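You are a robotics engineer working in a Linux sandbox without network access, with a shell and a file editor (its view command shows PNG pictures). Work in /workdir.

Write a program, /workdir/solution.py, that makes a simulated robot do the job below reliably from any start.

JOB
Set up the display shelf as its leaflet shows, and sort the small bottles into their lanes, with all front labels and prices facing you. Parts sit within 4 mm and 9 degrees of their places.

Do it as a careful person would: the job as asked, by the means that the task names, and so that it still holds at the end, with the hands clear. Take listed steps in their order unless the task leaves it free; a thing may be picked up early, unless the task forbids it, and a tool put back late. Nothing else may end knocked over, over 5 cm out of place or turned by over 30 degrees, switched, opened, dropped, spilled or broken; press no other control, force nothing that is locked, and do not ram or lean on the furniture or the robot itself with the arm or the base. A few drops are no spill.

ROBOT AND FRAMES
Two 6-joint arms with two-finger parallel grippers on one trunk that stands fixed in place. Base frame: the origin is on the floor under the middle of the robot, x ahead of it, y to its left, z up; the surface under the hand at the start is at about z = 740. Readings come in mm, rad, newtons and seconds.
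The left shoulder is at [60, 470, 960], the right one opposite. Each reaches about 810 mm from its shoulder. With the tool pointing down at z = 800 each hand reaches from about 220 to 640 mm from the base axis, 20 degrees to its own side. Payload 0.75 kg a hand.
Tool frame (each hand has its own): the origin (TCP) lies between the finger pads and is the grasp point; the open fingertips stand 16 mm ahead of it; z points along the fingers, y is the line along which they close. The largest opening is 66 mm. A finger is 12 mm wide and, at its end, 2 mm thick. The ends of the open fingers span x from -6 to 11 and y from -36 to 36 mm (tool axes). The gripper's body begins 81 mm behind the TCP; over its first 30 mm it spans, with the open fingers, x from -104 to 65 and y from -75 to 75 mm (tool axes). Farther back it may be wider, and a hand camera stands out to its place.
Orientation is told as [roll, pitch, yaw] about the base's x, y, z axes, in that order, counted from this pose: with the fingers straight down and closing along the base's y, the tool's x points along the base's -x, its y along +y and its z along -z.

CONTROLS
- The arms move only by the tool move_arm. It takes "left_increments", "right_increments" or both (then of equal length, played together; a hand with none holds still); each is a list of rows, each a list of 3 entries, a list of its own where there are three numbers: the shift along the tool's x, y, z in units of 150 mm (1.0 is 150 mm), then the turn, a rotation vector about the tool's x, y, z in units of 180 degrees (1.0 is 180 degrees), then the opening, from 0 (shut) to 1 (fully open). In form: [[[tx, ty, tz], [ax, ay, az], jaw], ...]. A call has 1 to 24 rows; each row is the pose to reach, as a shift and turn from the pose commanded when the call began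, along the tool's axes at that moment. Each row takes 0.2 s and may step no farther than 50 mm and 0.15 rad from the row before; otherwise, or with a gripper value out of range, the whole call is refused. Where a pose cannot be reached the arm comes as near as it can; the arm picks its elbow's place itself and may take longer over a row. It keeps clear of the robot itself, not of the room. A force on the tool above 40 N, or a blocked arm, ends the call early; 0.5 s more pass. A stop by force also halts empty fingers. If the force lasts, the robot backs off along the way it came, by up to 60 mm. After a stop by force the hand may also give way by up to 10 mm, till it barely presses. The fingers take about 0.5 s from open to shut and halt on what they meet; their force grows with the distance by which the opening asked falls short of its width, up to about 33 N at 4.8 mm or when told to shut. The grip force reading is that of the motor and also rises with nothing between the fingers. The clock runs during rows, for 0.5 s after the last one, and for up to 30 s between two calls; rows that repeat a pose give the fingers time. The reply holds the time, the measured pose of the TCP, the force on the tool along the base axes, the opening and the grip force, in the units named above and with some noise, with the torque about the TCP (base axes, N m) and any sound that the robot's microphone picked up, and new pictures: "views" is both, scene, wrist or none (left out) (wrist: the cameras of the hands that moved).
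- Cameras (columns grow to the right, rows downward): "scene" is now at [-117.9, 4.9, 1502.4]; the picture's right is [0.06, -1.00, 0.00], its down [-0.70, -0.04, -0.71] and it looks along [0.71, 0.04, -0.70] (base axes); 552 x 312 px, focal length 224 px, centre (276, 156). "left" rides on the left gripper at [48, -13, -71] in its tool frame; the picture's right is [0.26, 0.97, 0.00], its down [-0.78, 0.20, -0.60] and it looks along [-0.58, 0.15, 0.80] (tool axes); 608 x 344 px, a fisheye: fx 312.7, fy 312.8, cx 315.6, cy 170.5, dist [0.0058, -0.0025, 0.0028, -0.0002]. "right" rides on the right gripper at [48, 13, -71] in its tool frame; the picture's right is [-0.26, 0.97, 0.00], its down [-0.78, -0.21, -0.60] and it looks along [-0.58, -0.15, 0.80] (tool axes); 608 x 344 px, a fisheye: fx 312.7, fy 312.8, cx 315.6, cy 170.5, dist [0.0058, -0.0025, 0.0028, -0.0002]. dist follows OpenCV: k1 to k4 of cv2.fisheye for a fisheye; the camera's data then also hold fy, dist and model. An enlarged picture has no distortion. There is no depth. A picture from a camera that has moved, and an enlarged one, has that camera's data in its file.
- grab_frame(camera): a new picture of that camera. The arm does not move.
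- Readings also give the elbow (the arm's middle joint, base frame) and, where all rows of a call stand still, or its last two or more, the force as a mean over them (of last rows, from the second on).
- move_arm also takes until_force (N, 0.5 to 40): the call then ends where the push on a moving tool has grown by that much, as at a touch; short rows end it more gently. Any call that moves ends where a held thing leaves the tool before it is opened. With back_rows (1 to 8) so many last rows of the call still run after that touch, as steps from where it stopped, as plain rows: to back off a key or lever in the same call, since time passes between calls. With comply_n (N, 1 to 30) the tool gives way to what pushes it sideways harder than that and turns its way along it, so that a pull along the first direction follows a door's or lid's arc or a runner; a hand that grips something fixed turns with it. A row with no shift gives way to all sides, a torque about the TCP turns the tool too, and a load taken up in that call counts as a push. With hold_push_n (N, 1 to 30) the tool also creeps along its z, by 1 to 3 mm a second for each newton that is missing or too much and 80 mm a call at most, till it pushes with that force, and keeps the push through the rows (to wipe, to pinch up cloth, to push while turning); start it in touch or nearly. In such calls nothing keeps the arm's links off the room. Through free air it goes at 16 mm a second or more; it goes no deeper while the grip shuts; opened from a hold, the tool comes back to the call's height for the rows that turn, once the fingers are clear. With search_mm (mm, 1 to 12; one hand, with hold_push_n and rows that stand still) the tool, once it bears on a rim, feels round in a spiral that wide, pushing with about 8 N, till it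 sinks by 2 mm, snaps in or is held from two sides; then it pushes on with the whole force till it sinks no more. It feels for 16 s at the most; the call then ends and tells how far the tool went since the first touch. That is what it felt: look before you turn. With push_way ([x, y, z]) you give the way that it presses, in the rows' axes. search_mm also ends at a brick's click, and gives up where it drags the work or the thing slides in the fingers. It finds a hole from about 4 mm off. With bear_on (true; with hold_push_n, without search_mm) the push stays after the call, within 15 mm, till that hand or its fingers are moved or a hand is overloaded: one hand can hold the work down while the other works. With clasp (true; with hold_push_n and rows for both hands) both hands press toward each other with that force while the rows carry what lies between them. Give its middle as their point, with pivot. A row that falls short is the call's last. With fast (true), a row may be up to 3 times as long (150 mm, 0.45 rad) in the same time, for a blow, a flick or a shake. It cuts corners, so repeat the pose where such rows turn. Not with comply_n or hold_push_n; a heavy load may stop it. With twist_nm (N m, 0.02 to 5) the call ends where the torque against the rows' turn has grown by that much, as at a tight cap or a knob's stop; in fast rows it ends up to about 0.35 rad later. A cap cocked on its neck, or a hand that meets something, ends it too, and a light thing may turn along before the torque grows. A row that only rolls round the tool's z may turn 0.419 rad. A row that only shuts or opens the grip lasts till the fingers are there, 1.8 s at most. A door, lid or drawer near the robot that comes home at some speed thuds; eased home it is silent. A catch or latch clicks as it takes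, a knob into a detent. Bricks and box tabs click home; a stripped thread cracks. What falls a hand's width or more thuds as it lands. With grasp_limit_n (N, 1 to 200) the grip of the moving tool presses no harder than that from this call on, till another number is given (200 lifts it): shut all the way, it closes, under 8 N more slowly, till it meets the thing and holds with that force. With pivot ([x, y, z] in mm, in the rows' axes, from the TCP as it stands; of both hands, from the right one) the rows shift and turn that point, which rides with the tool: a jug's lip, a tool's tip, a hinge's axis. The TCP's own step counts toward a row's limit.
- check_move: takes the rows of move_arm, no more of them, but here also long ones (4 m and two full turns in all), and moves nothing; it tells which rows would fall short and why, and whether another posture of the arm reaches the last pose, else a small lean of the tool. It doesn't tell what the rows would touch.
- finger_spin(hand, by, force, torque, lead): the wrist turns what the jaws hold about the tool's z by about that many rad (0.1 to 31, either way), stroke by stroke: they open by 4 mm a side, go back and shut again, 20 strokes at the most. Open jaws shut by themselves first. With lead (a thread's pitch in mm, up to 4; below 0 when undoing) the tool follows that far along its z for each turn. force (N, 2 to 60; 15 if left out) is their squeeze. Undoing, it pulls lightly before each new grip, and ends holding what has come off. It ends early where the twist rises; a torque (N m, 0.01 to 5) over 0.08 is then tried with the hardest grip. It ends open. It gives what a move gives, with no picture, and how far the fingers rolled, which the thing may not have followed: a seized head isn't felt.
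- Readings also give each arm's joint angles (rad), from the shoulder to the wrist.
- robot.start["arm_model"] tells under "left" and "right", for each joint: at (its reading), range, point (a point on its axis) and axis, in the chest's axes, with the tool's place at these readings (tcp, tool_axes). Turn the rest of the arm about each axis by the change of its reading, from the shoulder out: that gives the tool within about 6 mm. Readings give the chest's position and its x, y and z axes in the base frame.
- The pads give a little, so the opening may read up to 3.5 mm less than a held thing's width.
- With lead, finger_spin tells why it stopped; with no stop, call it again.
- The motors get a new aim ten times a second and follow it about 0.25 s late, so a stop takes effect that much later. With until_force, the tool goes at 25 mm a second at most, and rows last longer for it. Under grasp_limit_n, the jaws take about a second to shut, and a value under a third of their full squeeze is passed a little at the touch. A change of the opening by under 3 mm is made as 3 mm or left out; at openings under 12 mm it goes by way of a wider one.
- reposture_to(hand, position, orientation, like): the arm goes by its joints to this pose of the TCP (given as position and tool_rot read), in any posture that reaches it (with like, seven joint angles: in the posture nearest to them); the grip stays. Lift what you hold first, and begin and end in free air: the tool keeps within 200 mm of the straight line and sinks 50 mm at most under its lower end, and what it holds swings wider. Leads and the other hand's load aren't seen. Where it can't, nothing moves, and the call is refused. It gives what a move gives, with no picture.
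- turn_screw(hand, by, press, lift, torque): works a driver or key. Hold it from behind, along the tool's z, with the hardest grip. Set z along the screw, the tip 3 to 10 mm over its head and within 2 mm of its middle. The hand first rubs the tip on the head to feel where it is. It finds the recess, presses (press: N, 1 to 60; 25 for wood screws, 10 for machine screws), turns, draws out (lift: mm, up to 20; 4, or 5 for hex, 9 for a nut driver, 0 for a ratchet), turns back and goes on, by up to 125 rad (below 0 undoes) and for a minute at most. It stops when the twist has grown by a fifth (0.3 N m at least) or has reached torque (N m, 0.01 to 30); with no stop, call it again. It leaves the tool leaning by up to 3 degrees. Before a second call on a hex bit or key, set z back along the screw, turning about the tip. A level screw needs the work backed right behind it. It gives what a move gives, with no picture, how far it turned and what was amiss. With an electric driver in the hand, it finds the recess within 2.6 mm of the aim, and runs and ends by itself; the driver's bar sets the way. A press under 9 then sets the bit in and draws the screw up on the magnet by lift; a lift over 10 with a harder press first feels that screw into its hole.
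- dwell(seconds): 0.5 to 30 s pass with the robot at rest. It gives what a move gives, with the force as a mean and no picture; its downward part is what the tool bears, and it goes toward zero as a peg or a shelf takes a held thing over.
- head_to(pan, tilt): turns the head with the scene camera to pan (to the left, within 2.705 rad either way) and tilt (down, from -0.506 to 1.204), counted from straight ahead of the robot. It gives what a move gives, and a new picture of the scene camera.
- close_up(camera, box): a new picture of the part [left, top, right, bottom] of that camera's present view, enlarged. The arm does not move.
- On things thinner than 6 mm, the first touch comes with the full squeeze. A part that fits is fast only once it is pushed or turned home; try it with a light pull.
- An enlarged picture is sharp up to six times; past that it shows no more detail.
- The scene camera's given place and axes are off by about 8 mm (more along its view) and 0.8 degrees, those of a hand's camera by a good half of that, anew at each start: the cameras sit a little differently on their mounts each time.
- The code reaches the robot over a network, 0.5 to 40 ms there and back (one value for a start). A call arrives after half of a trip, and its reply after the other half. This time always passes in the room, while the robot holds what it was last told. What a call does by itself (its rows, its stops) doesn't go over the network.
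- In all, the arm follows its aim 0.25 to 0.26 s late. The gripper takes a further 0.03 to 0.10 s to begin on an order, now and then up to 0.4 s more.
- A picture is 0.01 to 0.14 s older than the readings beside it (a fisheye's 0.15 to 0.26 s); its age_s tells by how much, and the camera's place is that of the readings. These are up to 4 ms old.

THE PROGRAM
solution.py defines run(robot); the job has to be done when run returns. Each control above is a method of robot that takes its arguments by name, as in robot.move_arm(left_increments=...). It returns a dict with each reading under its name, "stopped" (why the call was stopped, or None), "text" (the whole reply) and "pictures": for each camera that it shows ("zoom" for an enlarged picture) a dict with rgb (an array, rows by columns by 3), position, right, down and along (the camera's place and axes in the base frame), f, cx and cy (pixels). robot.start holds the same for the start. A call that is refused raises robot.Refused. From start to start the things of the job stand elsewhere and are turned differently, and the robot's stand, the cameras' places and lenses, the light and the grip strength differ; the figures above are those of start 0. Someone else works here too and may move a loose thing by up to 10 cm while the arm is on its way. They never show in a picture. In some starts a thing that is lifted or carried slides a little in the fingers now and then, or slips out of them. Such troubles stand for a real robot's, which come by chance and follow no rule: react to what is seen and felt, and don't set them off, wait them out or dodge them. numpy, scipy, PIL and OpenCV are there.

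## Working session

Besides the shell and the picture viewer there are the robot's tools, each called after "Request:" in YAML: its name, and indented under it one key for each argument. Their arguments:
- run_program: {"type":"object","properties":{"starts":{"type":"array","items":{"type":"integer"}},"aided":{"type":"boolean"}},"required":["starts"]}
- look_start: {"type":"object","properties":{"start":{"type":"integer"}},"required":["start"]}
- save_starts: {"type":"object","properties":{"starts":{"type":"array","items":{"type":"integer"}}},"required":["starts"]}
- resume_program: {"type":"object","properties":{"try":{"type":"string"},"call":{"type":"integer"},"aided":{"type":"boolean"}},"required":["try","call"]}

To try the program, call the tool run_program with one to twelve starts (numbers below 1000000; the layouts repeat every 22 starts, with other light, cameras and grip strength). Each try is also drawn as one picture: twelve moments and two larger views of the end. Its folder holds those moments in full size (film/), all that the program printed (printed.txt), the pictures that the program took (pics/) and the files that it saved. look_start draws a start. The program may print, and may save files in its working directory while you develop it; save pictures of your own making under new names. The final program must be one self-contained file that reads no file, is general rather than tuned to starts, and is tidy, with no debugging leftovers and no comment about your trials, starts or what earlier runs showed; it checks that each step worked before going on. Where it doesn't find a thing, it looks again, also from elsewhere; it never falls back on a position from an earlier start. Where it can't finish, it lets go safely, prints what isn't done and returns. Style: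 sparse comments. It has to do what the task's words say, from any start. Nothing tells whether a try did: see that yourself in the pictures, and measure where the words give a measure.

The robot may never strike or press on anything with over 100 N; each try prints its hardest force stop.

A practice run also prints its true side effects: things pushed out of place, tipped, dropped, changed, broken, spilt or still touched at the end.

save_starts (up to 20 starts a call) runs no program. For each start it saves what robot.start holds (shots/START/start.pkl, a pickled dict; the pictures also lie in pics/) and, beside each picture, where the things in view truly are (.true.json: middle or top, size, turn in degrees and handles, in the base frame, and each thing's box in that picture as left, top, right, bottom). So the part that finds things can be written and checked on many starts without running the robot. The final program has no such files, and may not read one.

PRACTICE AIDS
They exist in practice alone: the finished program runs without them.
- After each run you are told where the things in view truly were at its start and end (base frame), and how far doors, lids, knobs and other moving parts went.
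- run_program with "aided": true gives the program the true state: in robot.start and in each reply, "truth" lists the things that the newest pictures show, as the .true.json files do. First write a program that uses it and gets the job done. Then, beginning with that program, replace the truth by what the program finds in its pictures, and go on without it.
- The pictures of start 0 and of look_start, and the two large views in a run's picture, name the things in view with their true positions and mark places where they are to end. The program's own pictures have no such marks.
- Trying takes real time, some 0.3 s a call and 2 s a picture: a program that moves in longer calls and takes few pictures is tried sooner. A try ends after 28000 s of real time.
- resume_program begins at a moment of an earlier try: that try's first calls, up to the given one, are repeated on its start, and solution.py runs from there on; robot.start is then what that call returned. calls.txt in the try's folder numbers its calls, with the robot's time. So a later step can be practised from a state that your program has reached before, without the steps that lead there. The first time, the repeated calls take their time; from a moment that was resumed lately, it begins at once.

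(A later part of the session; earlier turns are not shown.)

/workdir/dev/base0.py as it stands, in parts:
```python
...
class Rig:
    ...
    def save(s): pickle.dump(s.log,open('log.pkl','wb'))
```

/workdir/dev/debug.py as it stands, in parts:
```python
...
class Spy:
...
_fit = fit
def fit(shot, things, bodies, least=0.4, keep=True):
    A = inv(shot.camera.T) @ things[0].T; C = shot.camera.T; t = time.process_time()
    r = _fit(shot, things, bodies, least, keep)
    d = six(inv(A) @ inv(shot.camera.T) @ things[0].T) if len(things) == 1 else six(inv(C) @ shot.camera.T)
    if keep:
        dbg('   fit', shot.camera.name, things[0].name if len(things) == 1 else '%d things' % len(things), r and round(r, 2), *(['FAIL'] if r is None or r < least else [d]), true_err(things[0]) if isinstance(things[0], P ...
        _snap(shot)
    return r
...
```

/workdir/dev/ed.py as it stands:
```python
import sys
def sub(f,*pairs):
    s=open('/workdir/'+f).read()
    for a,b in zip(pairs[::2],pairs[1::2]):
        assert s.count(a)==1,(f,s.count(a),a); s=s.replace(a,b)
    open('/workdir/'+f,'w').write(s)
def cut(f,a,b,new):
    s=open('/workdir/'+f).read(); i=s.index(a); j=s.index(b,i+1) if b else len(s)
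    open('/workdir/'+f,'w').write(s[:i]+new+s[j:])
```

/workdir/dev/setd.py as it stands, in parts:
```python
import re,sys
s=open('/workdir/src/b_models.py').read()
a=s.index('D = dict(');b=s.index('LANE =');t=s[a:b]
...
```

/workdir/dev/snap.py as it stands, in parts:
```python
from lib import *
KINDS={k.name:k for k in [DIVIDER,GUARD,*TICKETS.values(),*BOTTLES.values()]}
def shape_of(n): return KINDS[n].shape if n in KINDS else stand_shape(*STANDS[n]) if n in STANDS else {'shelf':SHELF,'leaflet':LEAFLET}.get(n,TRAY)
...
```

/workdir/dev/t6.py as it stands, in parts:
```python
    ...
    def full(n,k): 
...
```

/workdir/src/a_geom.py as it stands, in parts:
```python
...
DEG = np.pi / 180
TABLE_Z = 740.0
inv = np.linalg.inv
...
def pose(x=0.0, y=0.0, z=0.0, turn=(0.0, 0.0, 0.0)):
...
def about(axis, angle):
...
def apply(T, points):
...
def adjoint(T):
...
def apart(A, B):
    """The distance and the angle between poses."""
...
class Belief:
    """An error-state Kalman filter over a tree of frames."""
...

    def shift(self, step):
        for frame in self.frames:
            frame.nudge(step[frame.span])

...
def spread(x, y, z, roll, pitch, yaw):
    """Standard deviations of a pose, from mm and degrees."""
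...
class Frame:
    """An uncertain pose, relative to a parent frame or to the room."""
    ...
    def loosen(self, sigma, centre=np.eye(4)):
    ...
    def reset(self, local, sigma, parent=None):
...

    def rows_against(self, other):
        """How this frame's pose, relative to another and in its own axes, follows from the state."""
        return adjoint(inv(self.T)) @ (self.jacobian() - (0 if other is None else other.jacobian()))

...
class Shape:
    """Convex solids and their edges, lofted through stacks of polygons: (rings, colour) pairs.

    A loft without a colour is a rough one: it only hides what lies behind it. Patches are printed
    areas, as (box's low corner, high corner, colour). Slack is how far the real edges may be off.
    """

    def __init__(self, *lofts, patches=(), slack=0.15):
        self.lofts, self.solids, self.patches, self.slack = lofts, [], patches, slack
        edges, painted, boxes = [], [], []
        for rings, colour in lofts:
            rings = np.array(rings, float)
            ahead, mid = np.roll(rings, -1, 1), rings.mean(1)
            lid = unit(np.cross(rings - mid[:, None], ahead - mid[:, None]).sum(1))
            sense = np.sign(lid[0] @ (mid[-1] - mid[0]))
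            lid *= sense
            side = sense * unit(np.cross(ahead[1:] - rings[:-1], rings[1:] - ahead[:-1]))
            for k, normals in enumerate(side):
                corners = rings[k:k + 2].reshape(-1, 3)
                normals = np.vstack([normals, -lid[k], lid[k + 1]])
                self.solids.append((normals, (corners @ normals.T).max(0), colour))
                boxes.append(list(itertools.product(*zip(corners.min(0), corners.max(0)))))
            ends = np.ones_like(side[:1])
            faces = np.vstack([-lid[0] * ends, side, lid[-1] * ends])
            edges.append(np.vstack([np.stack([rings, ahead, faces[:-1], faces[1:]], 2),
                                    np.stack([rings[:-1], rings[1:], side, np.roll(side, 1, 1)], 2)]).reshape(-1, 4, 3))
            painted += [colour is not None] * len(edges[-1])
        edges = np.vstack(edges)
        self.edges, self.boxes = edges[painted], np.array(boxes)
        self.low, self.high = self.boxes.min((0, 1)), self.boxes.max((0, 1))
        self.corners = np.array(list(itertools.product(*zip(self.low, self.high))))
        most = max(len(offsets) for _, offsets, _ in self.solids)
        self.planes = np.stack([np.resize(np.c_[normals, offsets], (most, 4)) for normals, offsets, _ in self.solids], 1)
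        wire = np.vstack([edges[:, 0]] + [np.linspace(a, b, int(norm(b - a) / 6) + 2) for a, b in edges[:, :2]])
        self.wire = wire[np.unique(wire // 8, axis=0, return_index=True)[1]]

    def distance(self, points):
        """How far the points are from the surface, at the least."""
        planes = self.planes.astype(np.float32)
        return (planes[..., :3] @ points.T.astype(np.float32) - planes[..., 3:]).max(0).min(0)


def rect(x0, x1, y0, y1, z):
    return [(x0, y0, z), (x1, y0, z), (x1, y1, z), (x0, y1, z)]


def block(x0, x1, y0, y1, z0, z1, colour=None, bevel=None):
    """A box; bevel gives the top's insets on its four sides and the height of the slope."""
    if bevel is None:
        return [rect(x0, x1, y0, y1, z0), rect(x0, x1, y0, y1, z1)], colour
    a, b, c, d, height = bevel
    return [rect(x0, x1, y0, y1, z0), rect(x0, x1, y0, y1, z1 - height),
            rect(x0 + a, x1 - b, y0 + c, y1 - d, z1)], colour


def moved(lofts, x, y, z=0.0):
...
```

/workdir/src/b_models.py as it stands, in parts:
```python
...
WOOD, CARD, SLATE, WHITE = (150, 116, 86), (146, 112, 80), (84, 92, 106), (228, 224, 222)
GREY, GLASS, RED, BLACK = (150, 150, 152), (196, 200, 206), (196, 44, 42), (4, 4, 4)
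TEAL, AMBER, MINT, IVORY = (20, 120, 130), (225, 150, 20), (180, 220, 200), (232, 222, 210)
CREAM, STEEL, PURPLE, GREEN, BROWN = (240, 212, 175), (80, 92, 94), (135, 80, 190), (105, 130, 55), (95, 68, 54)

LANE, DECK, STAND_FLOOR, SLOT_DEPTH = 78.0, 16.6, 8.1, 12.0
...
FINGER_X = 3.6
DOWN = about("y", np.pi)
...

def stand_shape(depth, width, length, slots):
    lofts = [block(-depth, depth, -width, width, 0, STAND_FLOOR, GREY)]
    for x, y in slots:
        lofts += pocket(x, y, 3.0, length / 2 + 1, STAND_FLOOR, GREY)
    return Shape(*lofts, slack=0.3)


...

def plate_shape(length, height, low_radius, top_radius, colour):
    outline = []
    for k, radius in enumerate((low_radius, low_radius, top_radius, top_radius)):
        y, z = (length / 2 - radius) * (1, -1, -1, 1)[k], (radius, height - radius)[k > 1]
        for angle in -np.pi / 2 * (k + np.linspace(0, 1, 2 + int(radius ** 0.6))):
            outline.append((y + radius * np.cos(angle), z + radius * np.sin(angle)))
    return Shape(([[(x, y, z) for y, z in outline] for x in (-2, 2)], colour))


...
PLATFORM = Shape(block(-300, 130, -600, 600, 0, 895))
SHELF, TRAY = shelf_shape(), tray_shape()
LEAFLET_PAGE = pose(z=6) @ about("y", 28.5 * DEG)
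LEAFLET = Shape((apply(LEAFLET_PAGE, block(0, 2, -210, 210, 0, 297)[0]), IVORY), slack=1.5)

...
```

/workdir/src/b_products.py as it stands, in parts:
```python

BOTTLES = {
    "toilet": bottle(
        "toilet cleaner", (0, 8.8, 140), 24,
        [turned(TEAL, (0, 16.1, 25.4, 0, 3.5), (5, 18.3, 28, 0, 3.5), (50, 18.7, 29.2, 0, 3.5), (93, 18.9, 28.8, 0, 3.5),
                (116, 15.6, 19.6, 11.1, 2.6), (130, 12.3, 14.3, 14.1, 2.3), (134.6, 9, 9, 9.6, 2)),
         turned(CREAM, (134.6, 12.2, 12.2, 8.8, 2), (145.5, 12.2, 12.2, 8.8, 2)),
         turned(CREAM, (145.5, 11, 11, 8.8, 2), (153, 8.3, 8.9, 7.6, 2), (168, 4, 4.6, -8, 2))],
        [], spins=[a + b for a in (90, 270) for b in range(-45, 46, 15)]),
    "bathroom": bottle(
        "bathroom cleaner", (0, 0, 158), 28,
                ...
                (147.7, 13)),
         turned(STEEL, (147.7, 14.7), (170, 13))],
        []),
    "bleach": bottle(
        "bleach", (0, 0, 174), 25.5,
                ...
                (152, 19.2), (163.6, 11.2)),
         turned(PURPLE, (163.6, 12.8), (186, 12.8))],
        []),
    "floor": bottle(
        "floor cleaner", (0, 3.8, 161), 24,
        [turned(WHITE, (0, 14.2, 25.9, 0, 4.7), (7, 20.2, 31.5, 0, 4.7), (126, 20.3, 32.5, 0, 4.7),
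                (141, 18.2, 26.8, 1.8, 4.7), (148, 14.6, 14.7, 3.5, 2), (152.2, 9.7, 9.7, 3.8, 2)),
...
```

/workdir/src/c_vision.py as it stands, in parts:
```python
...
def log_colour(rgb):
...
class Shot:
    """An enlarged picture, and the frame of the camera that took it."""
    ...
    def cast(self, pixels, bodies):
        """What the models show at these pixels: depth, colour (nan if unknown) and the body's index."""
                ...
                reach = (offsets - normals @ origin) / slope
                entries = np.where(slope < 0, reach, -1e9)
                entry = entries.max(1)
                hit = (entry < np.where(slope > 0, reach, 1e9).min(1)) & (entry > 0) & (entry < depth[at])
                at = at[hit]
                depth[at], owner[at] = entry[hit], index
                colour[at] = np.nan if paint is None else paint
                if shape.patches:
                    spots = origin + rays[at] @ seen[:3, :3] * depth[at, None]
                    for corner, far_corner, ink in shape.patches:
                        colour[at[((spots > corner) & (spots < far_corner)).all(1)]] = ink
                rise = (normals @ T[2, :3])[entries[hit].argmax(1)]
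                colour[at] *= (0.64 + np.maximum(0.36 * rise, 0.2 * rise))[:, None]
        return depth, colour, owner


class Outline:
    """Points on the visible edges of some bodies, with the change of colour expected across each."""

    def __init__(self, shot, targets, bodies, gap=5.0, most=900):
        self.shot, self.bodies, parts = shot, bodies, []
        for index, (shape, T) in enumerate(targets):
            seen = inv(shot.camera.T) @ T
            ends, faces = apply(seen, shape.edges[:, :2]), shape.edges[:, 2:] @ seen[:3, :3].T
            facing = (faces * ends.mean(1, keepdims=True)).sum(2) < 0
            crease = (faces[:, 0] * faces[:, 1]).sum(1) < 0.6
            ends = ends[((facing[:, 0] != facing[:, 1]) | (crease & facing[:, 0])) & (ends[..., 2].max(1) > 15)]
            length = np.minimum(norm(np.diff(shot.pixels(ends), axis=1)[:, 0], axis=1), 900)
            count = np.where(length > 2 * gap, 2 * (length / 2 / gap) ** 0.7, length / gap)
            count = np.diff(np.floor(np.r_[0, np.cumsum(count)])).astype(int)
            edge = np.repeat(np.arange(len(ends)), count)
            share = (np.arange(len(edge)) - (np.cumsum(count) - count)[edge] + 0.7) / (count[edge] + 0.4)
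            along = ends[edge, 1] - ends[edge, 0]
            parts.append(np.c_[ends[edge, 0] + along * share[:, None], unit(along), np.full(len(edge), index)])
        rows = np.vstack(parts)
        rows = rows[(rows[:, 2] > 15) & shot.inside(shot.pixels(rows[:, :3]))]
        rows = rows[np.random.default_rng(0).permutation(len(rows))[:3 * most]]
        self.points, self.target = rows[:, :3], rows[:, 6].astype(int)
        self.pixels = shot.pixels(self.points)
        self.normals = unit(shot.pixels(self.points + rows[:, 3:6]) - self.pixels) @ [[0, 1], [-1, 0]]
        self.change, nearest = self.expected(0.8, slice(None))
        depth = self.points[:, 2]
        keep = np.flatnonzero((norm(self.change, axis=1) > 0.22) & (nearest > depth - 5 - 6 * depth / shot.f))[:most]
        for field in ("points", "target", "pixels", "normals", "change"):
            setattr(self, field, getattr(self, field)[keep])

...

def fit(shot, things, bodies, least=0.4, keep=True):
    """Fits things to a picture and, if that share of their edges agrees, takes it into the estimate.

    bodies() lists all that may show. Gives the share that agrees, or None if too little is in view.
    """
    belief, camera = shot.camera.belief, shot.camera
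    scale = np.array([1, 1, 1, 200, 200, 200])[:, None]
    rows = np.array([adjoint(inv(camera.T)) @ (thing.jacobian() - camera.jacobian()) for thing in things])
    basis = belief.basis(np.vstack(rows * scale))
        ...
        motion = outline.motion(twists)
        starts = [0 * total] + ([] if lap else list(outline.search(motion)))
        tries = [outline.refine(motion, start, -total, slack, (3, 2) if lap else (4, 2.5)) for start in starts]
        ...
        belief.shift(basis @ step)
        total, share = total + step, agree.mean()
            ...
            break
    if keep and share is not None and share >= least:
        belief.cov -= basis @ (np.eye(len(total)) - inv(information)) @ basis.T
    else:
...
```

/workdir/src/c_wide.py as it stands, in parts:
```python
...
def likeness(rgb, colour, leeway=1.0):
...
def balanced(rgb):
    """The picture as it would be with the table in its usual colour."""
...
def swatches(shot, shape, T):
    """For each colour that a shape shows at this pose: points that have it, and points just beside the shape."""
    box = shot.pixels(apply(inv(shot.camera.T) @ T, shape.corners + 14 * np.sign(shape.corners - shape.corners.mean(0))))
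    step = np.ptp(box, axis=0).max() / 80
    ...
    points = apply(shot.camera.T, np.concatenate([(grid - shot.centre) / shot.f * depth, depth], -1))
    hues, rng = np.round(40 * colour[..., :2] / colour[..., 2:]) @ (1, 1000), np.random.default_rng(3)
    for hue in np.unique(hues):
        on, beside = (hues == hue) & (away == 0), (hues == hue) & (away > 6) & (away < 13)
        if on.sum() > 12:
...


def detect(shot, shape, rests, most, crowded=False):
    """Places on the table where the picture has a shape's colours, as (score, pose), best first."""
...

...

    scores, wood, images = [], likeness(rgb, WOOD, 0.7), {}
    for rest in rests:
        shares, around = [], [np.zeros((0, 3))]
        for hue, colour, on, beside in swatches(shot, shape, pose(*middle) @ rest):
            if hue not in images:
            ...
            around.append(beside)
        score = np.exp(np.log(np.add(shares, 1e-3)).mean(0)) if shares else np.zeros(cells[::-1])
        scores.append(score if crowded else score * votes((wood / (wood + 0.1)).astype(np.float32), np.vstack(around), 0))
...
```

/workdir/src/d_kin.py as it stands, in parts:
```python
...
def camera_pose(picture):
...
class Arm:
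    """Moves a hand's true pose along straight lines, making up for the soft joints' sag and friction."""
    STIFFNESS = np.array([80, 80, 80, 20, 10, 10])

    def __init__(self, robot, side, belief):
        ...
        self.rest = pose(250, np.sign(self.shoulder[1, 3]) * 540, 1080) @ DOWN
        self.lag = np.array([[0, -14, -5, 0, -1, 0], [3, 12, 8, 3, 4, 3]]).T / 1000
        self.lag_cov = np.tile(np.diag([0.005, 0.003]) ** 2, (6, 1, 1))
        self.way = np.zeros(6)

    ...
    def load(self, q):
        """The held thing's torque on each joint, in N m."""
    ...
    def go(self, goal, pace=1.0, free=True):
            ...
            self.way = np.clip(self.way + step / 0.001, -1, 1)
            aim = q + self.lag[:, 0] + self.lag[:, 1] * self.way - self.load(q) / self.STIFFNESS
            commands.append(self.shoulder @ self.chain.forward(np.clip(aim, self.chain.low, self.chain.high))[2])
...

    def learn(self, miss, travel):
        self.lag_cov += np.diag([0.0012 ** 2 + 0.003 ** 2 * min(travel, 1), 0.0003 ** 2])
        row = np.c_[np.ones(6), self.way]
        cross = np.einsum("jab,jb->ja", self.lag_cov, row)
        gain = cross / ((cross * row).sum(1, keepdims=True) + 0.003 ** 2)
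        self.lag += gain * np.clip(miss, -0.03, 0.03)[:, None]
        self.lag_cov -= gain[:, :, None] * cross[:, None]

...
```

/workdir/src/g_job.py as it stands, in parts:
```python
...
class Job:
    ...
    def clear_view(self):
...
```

View /workdir/m.png

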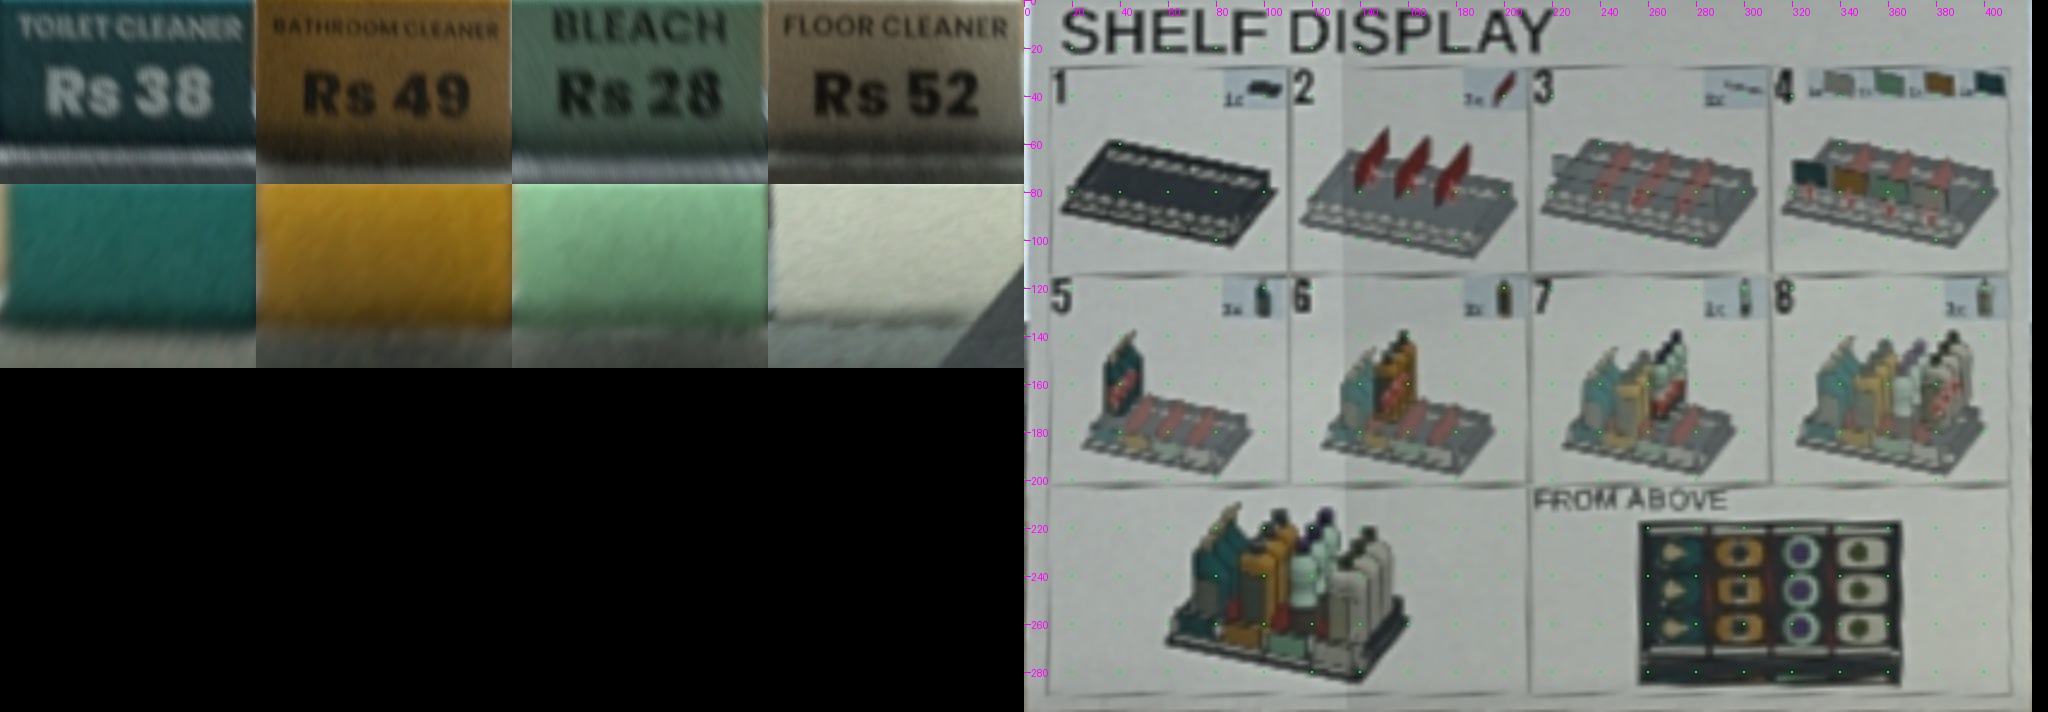

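```bash
cd /workdir/dev; python3 - <<'E'
from ed import *
sub('src/a_geom.py',
"""    def shift(self, step):
""","""    def save(self):
        return self.cov.copy(), [(frame, frame.local, frame.parent) for frame in self.frames]

    def restore(self, saved):
        self.cov, self.frames = saved[0].copy(), [frame for frame, _, _ in saved[1]]
        for frame, local, parent in saved[1]:
            frame.local, frame.parent = local, parent

    def shift(self, step):
""",
"""    def rows_against(""","""    def spin(self, angle):
        A, cov = adjoint(about("z", -angle)), self.belief.cov
        self.local = self.local @ about("z", angle)
        cov[self.span] = A @ cov[self.span]
        cov[:, self.span] = cov[:, self.span] @ A.T

    def rows_against(""",
"""it only hides what lies behind it. Patches are printed
    areas, as (box's low corner, high corner, colour). Slack is how far the real edges may be off.
""","""it only hides what lies behind it. Labels have crisp edges and
    lettering has none; both are (from, to: degrees round from the front, low, high, colour). Slack is how
    far the real edges may be off.
""",
"""patches=(), slack=0.15):
        self.lofts, self.solids, self.patches, self.slack = lofts, [], patches, slack
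""","""labels=(), lettering=(), slack=0.15):
        self.lofts, self.solids, self.patches, self.slack = lofts, [], [*labels, *lettering], slack
""",
"""        self.edges, self.boxes = edges[painted], np.array(boxes)
""","""        self.boxes = np.array(boxes)
""",
"""return_index=True)[1]]

""","""return_index=True)[1]]
        self.edges = np.vstack([edges[painted]] + [self.border(*label[:4]) for label in labels])
        self.creases = ((self.edges[:, 2] * self.edges[:, 3]).sum(1) < 0.6) | (np.arange(len(self.edges)) >= sum(painted))

    def border(self, first, last, low, high):
        bearings = np.linspace(first, last, (last - first) // 15 + 2) * DEG
        out = np.c_[-np.cos(bearings), -np.sin(bearings), 0 * bearings]
        out, hubs = np.vstack([out, out[::-1]]), np.repeat([(0, 0, low), (0, 0, high)], len(out), 0)
        probes = hubs + np.arange(0.1, 40, 0.2)[:, None, None] * out
        points = hubs + out * 0.2 * (self.distance(probes.reshape(-1, 3)) < 0).reshape(-1, len(out), 1).sum(0)
        return np.stack([points, np.roll(points, -1, 0), out, out], 1)

    def printed(self, points, ground):
        \"\"\"The colours at points of the surface.\"\"\"
        colours, bearing = np.tile(np.float32(ground), (len(points), 1)), np.arctan2(-points[:, 1], -points[:, 0]) / DEG
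        for first, last, low, high, ink in self.patches:
            colours[((bearing - first) % 360 < last - first) & (points[:, 2] > low) & (points[:, 2] < high)] = ink
        return colours

""")
sub('src/c_vision.py',
"""                    spots = origin + rays[at] @ seen[:3, :3] * depth[at, None]
                    for corner, far_corner, ink in shape.patches:
                        colour[at[((spots > corner) & (spots < far_corner)).all(1)]] = ink
""","""                    colour[at] = shape.printed(origin + rays[at] @ seen[:3, :3] * depth[at, None], paint)
""",
"""            crease = (faces[:, 0] * faces[:, 1]).sum(1) < 0.6
""","","(crease & facing","(shape.creases & facing",
"""        return depth, colour, owner

""","""        return depth, colour, owner

    def render(self, bodies, border, cells):
        \"\"\"A grid of pixels round the first body: its points and colours there, and how many mm each is inside it.\"\"\"
        shape, T = bodies[0]
        corners = shape.corners + border * np.sign(shape.corners - shape.corners.mean(0))
        box = self.pixels(apply(inv(self.camera.T) @ T, corners)).clip(0, self.size - 1)
        step = np.ptp(box, axis=0).max() / cells + 0.01
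        grid = np.stack(np.meshgrid(*(np.arange(a, b + step, step) for a, b in zip(box.min(0), box.max(0)))), -1)
        depth, colour, owner = (a.reshape(*grid.shape[:2], -1) for a in self.cast(grid.reshape(-1, 2), bodies))
        away, nearest = distance_transform_edt(owner[..., 0] != 0, return_indices=True)
        depth, colour = depth[tuple(nearest)], colour[tuple(nearest)]
        inset = (distance_transform_edt(owner[..., 0] == 0) - away) * step * depth[..., 0] / self.f
        return grid, apply(self.camera.T, np.dstack([(grid - self.centre) / self.f * depth, depth])), colour, inset

""")
open('/workdir/src/c_vision.py','a').write('''

def print_misfits(shot, bodies, turns):
    """How badly the first body's print matches the picture if the body is turned further; nan if it is hidden."""
    shape, T = bodies[0]
    grid, points, _, inset = shot.render(bodies, 2, 120)
    points = apply(inv(T), points)
    shown = (inset > 2.5) & (points[..., 2] < 118)
    if len(np.unique(points[shown] // 5, axis=0)) < 15:
        return np.full(len(turns), np.nan)
    blur = max(0.9 * shot.f / apart(shot.camera.T, T)[0], 0.6)
    tone = log_colour(shot.colours(grid[shown], cv2.GaussianBlur(shot.rgb, (0, 0), blur)))
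    points = points[shown]
    misses = np.array([tone - log_colour(shape.printed(apply(about("z", -turn), points), shape.lofts[0][1]))
                       for turn in turns])
    trends = np.c_[np.ones(len(points)), (points - points.mean(0)) / 20]
    shading = misses.mean(2) @ trends @ inv(trends.T @ trends + 0.1 * len(points) * np.diag([0.3, 1, 1, 1])) @ trends.T
    return np.log1p(((misses - shading[..., None]) ** 2).mean(2) / 0.1).mean(1)
''')
cut('src/c_wide.py',"    box = shot.pixels","    hues, rng","    _, points, colour, inset = shot.render([(shape, T)], 14, 80)\n")
sub('src/c_wide.py',"(away == 0), (hues == hue) & (away > 6) & (away < 13)","(inset > 0), (hues == hue) & (inset < -6) & (inset > -13)",
"    scores, wood, images = [], likeness(rgb, WOOD, 0.7), {}","    scores, wood, images, plain = [], likeness(rgb, WOOD, 0.7), {}, Shape(*shape.lofts)","swatches(shot, shape, pose(*middle) @ rest)","swatches(shot, plain, pose(*middle) @ rest)")

cut('src/b_models.py',"LEAFLET = ",None,'''PLAN_LANES, PLAN_ROWS = (-62.5, -88, -113.5, -139), (36, 51.5, 67)
LEAFLET = Shape((apply(LEAFLET_PAGE, block(0, 2, -210, 210, 0, 297)[0]), WHITE),
                (apply(LEAFLET_PAGE, block(-0.2, 0, -155, -46, 12, 80)[0]), (70, 70, 76)), slack=1.5)


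@dataclass(eq=False)
class Kind:
    """A sort of part: how it looks and how it may be held."""
    name: str
    shape: Shape
    grasps: np.ndarray
    costs: np.ndarray
    thickness: float
    mass: float
    reversible: bool = False
    cap: np.ndarray = None

    @property
    def round(self):
        return abs(self.shape.high[0] - self.shape.high[1]) < 1


def plate(name, shape, mass, offsets, depths, leans=(0,), reversible=False):
    """Plates are pinched from the top edge; a lean out of their plane is a last resort for reach."""
    grasps, costs = [], []
    for offset, depth, tilt, spin, lean in itertools.product(offsets, depths, range(-70, 71, 10), (-90, 90), leans):
        grasps.append(pose(0, offset, shape.high[2] - depth) @ about("y", lean * DEG) @ about("x", tilt * DEG)
                      @ about("z", spin * DEG) @ DOWN @ pose(-FINGER_X, 0, -7))
        costs.append((offset / 70) ** 2 + (tilt / 55) ** 2 + abs(lean) / 3 + (max(depths) - depth) / 6)
    return Kind(name, shape, np.array(grasps), np.array(costs), 4.0, mass, reversible)


def ticket(name, colour, ink):
    lettering = [(-85, 85, 17, 28.5, 0.6 * np.array(colour) + 0.4 * ink)]
    return plate(name + " ticket", Shape(slab(64, 46, 0.5, 0.5, colour), lettering=lettering), 0.015, (-18, 0, 18), (11, 18))


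def bottle(name, cap, thickness, lofts, labels, lettering, spins=range(0, 360, 15)):
    """Bottles are held by the cap, whose middle is given, with the tool spun round it and tilted."""
    grasps, costs = [], []
    for spin, tilt in itertools.product(spins, (-35, -20, 0, 15, 28, 38, 46, 54, 62, 70)):
        grasps.append(pose(*cap) @ about("z", spin * DEG) @ about("y", -tilt * DEG) @ DOWN @ pose(-FINGER_X, 0, -7))
        costs.append((tilt / 50) ** 2)
    shape = Shape(*lofts, labels=labels, lettering=lettering, slack=0.4)
    return Kind(name, shape, np.array(grasps), np.array(costs), thickness, 0.22, cap=np.array(cap, float))


DIVIDER = plate("divider", Shape(slab(160, 55, 2, 14.5, RED)), 0.04, (-50, -25, 0, 25, 50), (12, 24), reversible=True)
GUARD = plate("front guard", Shape(slab(322, 40, 0.5, 0.5, GLASS)), 0.06, np.arange(-4, 5) * 34, (9, 15),
              range(-24, 25, 4), reversible=True)
TICKETS = [ticket("toilet cleaner", (35, 115, 120), 230), ticket("bathroom cleaner", (205, 140, 40), 30),
           ticket("bleach", (150, 205, 155), 30), ticket("floor cleaner", (225, 212, 188), 30)]
STANDS = {"divider stand": (44.8, 95.3, [DIVIDER] * 3, [(-34, 0), (0, 0), (34, 0)]),
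          "ticket stand": (44.6, 94.9, TICKETS, list(itertools.product((-24, 24), (-48, 48)))),
          "guard stand": (25.0, 174.4, [GUARD], [(0, 0)])}
''')
sub('src/b_models.py',"def stand_shape(depth, width, length, slots)","def stand_shape(depth, width, kinds, slots)","3.0, length / 2 + 1,","3.0, kinds[0].shape.high[1] + 1,",
"def plate_shape(","def slab(","return Shape(([[(x, y, z) for y, z in outline] for x in (-2, 2)], colour))","return [[(x, y, z) for y, z in outline] for x in (-2, 2)], colour",
"TEAL, AMBER, MINT, IVORY = (20, 120, 130), (225, 150, 20), (180, 220, 200), (232, 222, 210)","TEAL, AMBER, MINT, SOOT = (20, 120, 130), (225, 150, 20), (180, 220, 200), (62, 70, 64)","(95, 68, 54)","(85, 62, 48)")
sub('src/b_products.py','BOTTLES = {\n    "toilet": bottle(','BOTTLES = [\n    bottle(','"bathroom": bottle','bottle','"bleach": bottle','bottle','"floor": bottle','bottle',
"[], spins=","[(-41, 52, 22.5, 89, (215, 190, 145)), (131, 229, 10.5, 87, (215, 190, 145))], [],\n        spins=",
"(170, 13))],\n        []","(170, 13))],\n        [(-56, 56, 25, 85, SOOT), (-56, 56, 85, 115, (185, 210, 180)), (127, 233, 26, 109, SOOT)],\n        [(-45, 45, 64, 79, (120, 125, 120)), (139, 221, 33, 50, (190, 185, 180))]",
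"(186, 12.8))],\n        []","(186, 12.8))],\n        [(0, 360, 21.5, 73, BROWN)],\n        [(-38, 38, 52.5, 60, (165, 150, 135)), (-24, 24, 27, 31.5, (100, 110, 85)), (61, 116, 39, 65, (215, 210, 200)),\n         (68, 109, 45.5, 61, (135, 130, 125)), (133, 176, 28, 67, (112, 94, 80)), (182, 218, 28, 67, (112, 94, 80)),\n         (241, 286, 29, 66, (112, 94, 80))]",
"        [])}","        [(-52, 23, 82.5, 108, (105, 125, 65))], [(29, 52, 47, 108, (125, 122, 115)), (128, 151, 47, 108, (125, 122, 115))])]\nSTOCK = [DIVIDER] * 3 + [GUARD] + TICKETS + BOTTLES * 3")

cut('src/d_kin.py',"        self.lag = np.array","        self.way = np.zeros","        self.lag, self.lag_cov = self.LAG.copy(), np.array([np.diag(sigma ** 2) for sigma in self.LAG_SPREAD])\n")
sub('src/d_kin.py',"    STIFFNESS = np.array([80, 80, 80, 20, 10, 10])\n","""    # For each joint, the command less the reading: a bias, by the way it last turned, and for a N m of load.
    LAG = np.array([[0, -14, -5, 0, -1, 0], [3, 12, 8, 3, 4, 3], [-7, -7, -7, -30, -55, -55]]).T / 1000
    LAG_SPREAD = np.array([6 * [5], 6 * [3], [4, 4, 4, 20, 35, 35]]).T / 1000
""","q + self.lag[:, 0] + self.lag[:, 1] * self.way - self.load(q) / self.STIFFNESS","q + self.lag[:, 0] + self.lag[:, 1] * self.way + self.lag[:, 2] * self.load(q)",
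"0.0003 ** 2])","0.0003 ** 2, 0.0003 ** 2])","np.c_[np.ones(6), self.way]","np.c_[np.ones(6), self.way, self.load(self.hand.q)]",
"        self.lag += gain * np.clip(miss, -0.03, 0.03)[:, None]\n","        self.lag += gain * np.clip(miss, -0.02, 0.02)[:, None]\n        self.lag = self.lag.clip(self.LAG - 3 * self.LAG_SPREAD, self.LAG + 3 * self.LAG_SPREAD)\n")
E
cat > ../src/f_site.py <<'E'


# ---------------------------------------------------------------- what stands where

UPRIGHT = spread(1, 1, 0.02, 0.005, 0.005, 1)
SLOT_PLAY, BOTTLE_PLAY = spread(0.7, 0.7, 0.2, 0.1, 3, 0.6), spread(300, 300, 0.3, 0.1, 0.1, 300)
ROUND_TURNS = np.arange(-180, 180, 1.5) * DEG


class Part(Frame):
    """A loose thing of the job. Its doubt is how unsure the turn of a round one is."""

    def __init__(self, belief, kind, local, sigma, parent=None):
        super().__init__(belief, local, sigma, parent, kind.shape, kind.name)
        self.kind, self.doubt = kind, np.pi


def turns_on(z, degrees, rest=np.eye(4)):
    return [pose(z=z) @ about("z", angle * DEG) @ rest for angle in degrees]


def inside_any(things, shape, T):
    middle = apply(T, shape.corners.mean(0))
    spots = [(apply(inv(thing.T), middle), thing.shape) for thing in things]
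    return any(((spot > other.low - 8) & (spot < other.high + 8)).all() for spot, other in spots)


class Site:
    """The estimate of the work place, and the looks that keep it up to date."""

    def __init__(self, robot):
        self.robot, self.belief = robot, Belief()
        self.arms = [Arm(robot, side, self.belief) for side in ("left", "right")]
        self.lenses = dict(robot.start["pictures"], **robot.head_to(pan=0.08, tilt=0.82)["pictures"])
        self.camera = Frame(self.belief, camera_pose(self.lenses["scene"]), spread(6, 6, 10, 0.6, 0.6, 0.6), name="scene")
        self.fixtures, self.parts, self.order, self.bare = {}, [], None, []

    def obstacles(self, but=None):
        return [(thing.shape, thing.T) for thing in [*self.fixtures.values(), *self.parts]
                if thing is not but] + [(PLATFORM, np.eye(4))]

    def bodies(self, camera, but=None):
        found = self.obstacles(but)
        for arm in self.arms:
            found += [(arm.hand.shape, arm.hand.T)] + ([] if camera is arm.camera else arm.bodies())
        return found

    def landmarks(self):
        return [fixture for name, fixture in self.fixtures.items() if name == "shelf" or name in STANDS]

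    def lacks(self, kind):
        return sum(part.kind is kind for part in self.parts) < STOCK.count(kind)

    def close_up(self, camera, box):
        picture = self.robot.close_up(camera=camera.name, box=[int(round(side)) for side in box])["pictures"]["zoom"]
        return Shot(picture, camera)

    def scene_box(self, points):
        whole = Shot(self.lenses["scene"], self.camera)
        pixels = whole.pixels(apply(inv(self.camera.T), points))
        size = whole.size * np.clip((np.ptp(pixels, axis=0) / whole.size).max(), 1 / 6, 1)
        return np.clip((pixels.min(0) + pixels.max(0) - size) / 2, 0, whole.size - size), size

    def scene_shot(self, *things, border=12):
        points = np.vstack([apply(thing.T, thing.shape.wire[::3]) for thing in things])
        corner, size = self.scene_box(np.vstack([points + border, points - border]))
        self.camera.loosen(spread(0.08, 0.08, 0.15, 0.006, 0.006, 0.006))
        return self.close_up(self.camera, np.r_[corner, corner + size])

    def closer(self, view, *things):
        return self.scene_shot(*things, border=25) if view.camera is self.camera else view

    def hand_shot(self, arm):
        """A wide view past the fingers; the pause lets the camera's delay pass."""
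        time.sleep(0.25)
        lens = self.lenses[arm.side]
        box = np.array([-0.74, -0.32, 0.74, -0.14]) * lens["f"] + 2 * [lens["cx"], lens["cy"]]
        return self.close_up(arm.camera, box)

    def hand_look(self, arm):
        """A hand's picture, after it has corrected that hand's pose by the landmarks in it."""
        shot = self.hand_shot(arm)
        if self.landmarks():
            self.fit(shot, self.landmarks(), 0.55)
        return shot

    def overview(self):
        """One picture of the whole table, joined from four enlarged ones."""
        corner, size = self.scene_box(np.array(list(itertools.product((300, 760), (-480, 660), (720, 930)))))
        tiles = [self.close_up(self.camera, np.r_[corner + size * 0.49 * at, corner + size * (0.51 + 0.49 * at)])
                 for at in np.array([(0, 0), (1, 0), (0, 1), (1, 1)])]
        first = tiles[0]
        joined = np.full((*(first.size[::-1] * 1.94).astype(int), 3), np.nan, np.float32)
        for tile in tiles:
            scale = first.f / tile.f
            placed = cv2.warpAffine(tile.rgb, np.c_[np.eye(2) * scale, first.centre - tile.centre * scale],
                                    joined.shape[1::-1], borderValue=3 * [np.nan])
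            both = np.isfinite(joined + placed)
            joined = np.where(np.isnan(joined), placed * (joined[both].sum() + 1) / (placed[both].sum() + 1), joined)
        cx, cy = first.centre + 0.5
        return Shot(dict(rgb=np.nan_to_num(joined), f=first.f, cx=cx, cy=cy), self.camera)

    def fit(self, shot, things, least=0.45):
        return fit(shot, things, lambda: self.bodies(shot.camera), least)

    def misfits(self, shot, part, turns):
        return print_misfits(shot, [(part.shape, part.T)] + self.bodies(shot.camera, part), turns)

    def spot(self, shot, part, wider, centre=np.eye(4)):
        """Fits a part to a picture, if need be ever farther from its estimate. None means that it is hidden."""
        before, best, kept = self.belief.save(), 0.45, None
        for reach in (0, 1, 3):
            part.loosen(wider * reach, centre)
            share = self.fit(shot, [part])
            if share is None and not reach:
                return None
            if (share or 0) - 0.06 * np.sqrt(reach) > best:
                best, kept = share - 0.06 * np.sqrt(reach), self.belief.save()
            self.belief.restore(before)
            if best > 0.75:
                break
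        if kept:
            self.belief.restore(kept)
            if part.kind.round:
                self.read_label(shot, part)
        return bool(kept)

    def read_label(self, shot, part):
        """Turns a round bottle's estimate as its label shows, weighed against what was known."""
        misfits = self.misfits(shot, part, ROUND_TURNS)
        if np.isfinite(misfits).all():
            odds = (misfits.min() / misfits) ** 40 * (np.exp(-0.5 * (ROUND_TURNS / part.doubt) ** 2) + 1e-3)
            turn = ROUND_TURNS[odds.argmax()]
            part.spin(turn)
            part.doubt = max(np.sqrt(np.average(2 - 2 * np.cos(ROUND_TURNS - turn), weights=odds)), 3 * DEG)

    def search(self, view):
        """Looks in a view for all that is not found yet; tells whether everything now is."""
        if "shelf" not in self.fixtures:
            self.find_fixture(view, "shelf", SHELF, SHELF, range(-42, 43, 6))
        if "leaflet" not in self.fixtures:
            self.find_leaflet(view)
        self.find_bottles(view)
        for name in STANDS:
            if name not in self.fixtures:
                self.find_stand(view, name)
        if view.camera is self.camera:
            self.find_bare_table(view)
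        return {"shelf", "leaflet", *STANDS} <= set(self.fixtures) and not any(map(self.lacks, STOCK))

    def find_fixture(self, view, name, looks, shape, degrees, crowded=False):
        for _, T in detect(view, looks, turns_on(TABLE_Z, degrees), 14, crowded):
            if not inside_any(self.fixtures.values(), shape, T):
                before = self.belief.save()
                fixture = self.fixtures[name] = Frame(self.belief, T, UPRIGHT * (12, 12, 1, 1, 1, 6), None, shape, name)
                self.fit(view, [fixture], 0.3)
                fixture.loosen(UPRIGHT)
                shot = self.closer(view, fixture)
                if (self.fit(shot, [fixture]) or 0) > 0.55:
                    return shot
                del self.fixtures[name]
                self.belief.restore(before)
        return None

    def find_leaflet(self, view):
        """Finds the leaflet, and reads the order of the lanes from its plan."""
        shot = self.find_fixture(view, "leaflet", LEAFLET, LEAFLET, range(-30, 31, 10), crowded=True)
        if shot:
            page = inv(shot.camera.T) @ self.fixtures["leaflet"].T @ LEAFLET_PAGE
            cell = np.array([(0, y, z + row) for y in range(-9, 10) for z in range(-6, 7) for row in PLAN_ROWS])
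            paper, *lanes = (shot.colours(shot.pixels(apply(page, cell + (0, y, 0)))) for y in (-25, *PLAN_LANES))
            scores = [[sum(likeness(lane * WHITE / paper.mean(0), 0.8 * np.array(colour), 0.7).mean()
                           for _, colour in kind.shape.lofts[:2]) for kind in BOTTLES] for lane in lanes]
            self.order = linear_sum_assignment(scores, maximize=True)[1]

    def find_stand(self, view, name):
        _, _, kinds, slots = STANDS[name]
        bare = stand_shape(*STANDS[name])
        plates = [loft for x, y in slots for loft in moved(kinds[0].shape.lofts, x, y, STAND_FLOOR)]
        looks = Shape(*bare.lofts, *plates) if len(set(kinds)) == 1 else bare
        filled = Shape(*bare.lofts, *((rings, None) for rings, _ in plates), slack=bare.slack)
        shot = self.find_fixture(view, name, looks, filled, range(-90, 90, 6))
        if shot:
            stand = self.fixtures[name]
            stand.shape, slots = bare, [pose(x, y, STAND_FLOOR) for x, y in slots]
            misfits = np.nan_to_num([[print_misfits(shot, [(kind.shape, stand.T @ slot), (bare, stand.T)], (0, np.pi))
                                      for kind in kinds] for slot in slots])
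            parts = [Part(self.belief, kinds[k], slots[s] @ about("z", np.pi * misfits[s, k].argmin()), SLOT_PLAY, stand)
                     for s, k in zip(*linear_sum_assignment(misfits.min(2)))]
            self.parts += parts
            for part in parts:
                if not self.spot(shot, part, SLOT_PLAY):
                    self.parts.remove(part)

    def find_bottles(self, view):
        known, rests = len(self.parts), turns_on(TABLE_Z + 4, range(0, 360, 45))
        places = [(kind, T) for kind in BOTTLES if self.lacks(kind) for _, T in detect(view, kind.shape, rests, 7, True)]
        for least in (0.68, 0.55):
            for kind, T in sorted(places, key=lambda place: apart(place[1], view.camera.T)[0]):
                if self.lacks(kind) and not inside_any(self.parts, kind.shape, T):
                    poses = [T @ turn for turn in turns_on(0, (0,) if kind.round else range(0, 360, 60))]
                    self.try_part(view, kind, poses, spread(7, 7, 0.5, 0.02, 0.02, 1 if kind.round else 18), least)
        found = self.parts[known:]
        for part in found:
            group = [other for other in found if apart(other.T, part.T)[0] < 220]
            if len(group) > 4 and not inside_any(self.fixtures.values(), TRAY, part.T):
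                feet = np.array([other.T[:2, 3] for other in group])
                across = np.linalg.svd(feet - feet.mean(0))[2][1]
                T = pose(*feet.mean(0), TABLE_Z) @ about("z", np.arctan2(across[1], across[0]))
                tray = Frame(self.belief, T, UPRIGHT * (5, 5, 1, 1, 1, 3), None, TRAY, f"tray {len(self.fixtures)}")
                self.fixtures[tray.name] = tray
                self.fit(self.closer(view, tray), [tray], 0.3)
        for part in found:
            self.parts.remove(part)
            poses = [part.T @ turn for turn in turns_on(0, (0,) if part.kind.round else (0, 180))]
            self.try_part(view, part.kind, poses, spread(3, 3, 0.5, 0.02, 0.02, 6), 0.5)

    def try_part(self, view, kind, poses, sigma, least):
        """Adds a part at the best of some rough poses, if enough of its edges show there."""
        before = self.belief.save()
        part = Part(self.belief, kind, poses[0], sigma)
        self.parts.append(part)
        shot, outcomes = self.closer(view, part), []
        start = self.belief.save()
        for T in poses:
            part.reset(T, sigma)
            share = self.fit(shot, [part]) or 0
            if share > least:
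                outcomes.append((share - 0.5 * np.nan_to_num(self.misfits(shot, part, [0])[0]), self.belief.save()))
            self.belief.restore(start)
        if not outcomes:
            self.parts.remove(part)
            return self.belief.restore(before)
        self.belief.restore(max(outcomes, key=lambda outcome: outcome[0])[1])
        if kind.round:
            self.read_label(shot, part)

    def find_bare_table(self, view):
        """Places before the shelf that show the table's wood all round."""
        places = np.array(list(itertools.product(range(230, 351, 20), range(-300, 301, 20), [TABLE_Z])))
        patch = np.array(list(itertools.product(range(-40, 41, 10), range(-40, 41, 10), [0])))
        pixels = view.pixels(apply(inv(view.camera.T), places[:, None] + patch))
        wood = likeness(view.colours(pixels, balanced(view.rgb)), WOOD) > 0.15
        self.bare = places[wood.mean(1) > 0.9]
E
python3 - <<'E'
from ed import *
sub('src/c_vision.py',"least=0.4, keep=True)","least)","if keep and share","if share")
sub('dev/debug.py',"def fit(shot, things, bodies, least=0.4, keep=True):","def fit(shot, things, bodies, least, keep=True):","_fit(shot, things, bodies, least, keep)","_fit(shot, things, bodies, least)")
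sub('dev/snap.py',"*TICKETS.values(),*BOTTLES.values()","*TICKETS,*BOTTLES")
E
cat > exp3.py <<'E'
def run(robot):
    job = Job(Spy(robot)); site = job.site; job.clear_view()
    corner, size = site.scene_box(np.array(list(itertools.product((300, 760), (-480, 660), (720, 930)))))
    tiles = [site.close_up(site.camera, (x, y, x + 100, y + 57)) for y in np.linspace(corner[1], corner[1] + size[1] - 57, 4) for x in np.linspace(corner[0], corner[0] + size[0] - 100, 4)]
    pickle.dump(dict(start=robot.start, lens=site.lenses['scene'], last=robot.dwell(seconds=.5), tiles=[(t.rgb.astype(np.uint8), t.f, t.centre) for t in tiles]), open('tiles.pkl', 'wb'))
E
cd ..; ./build.sh dev/debug.py dev/exp3.py
```

```text
1563 solution.py
```

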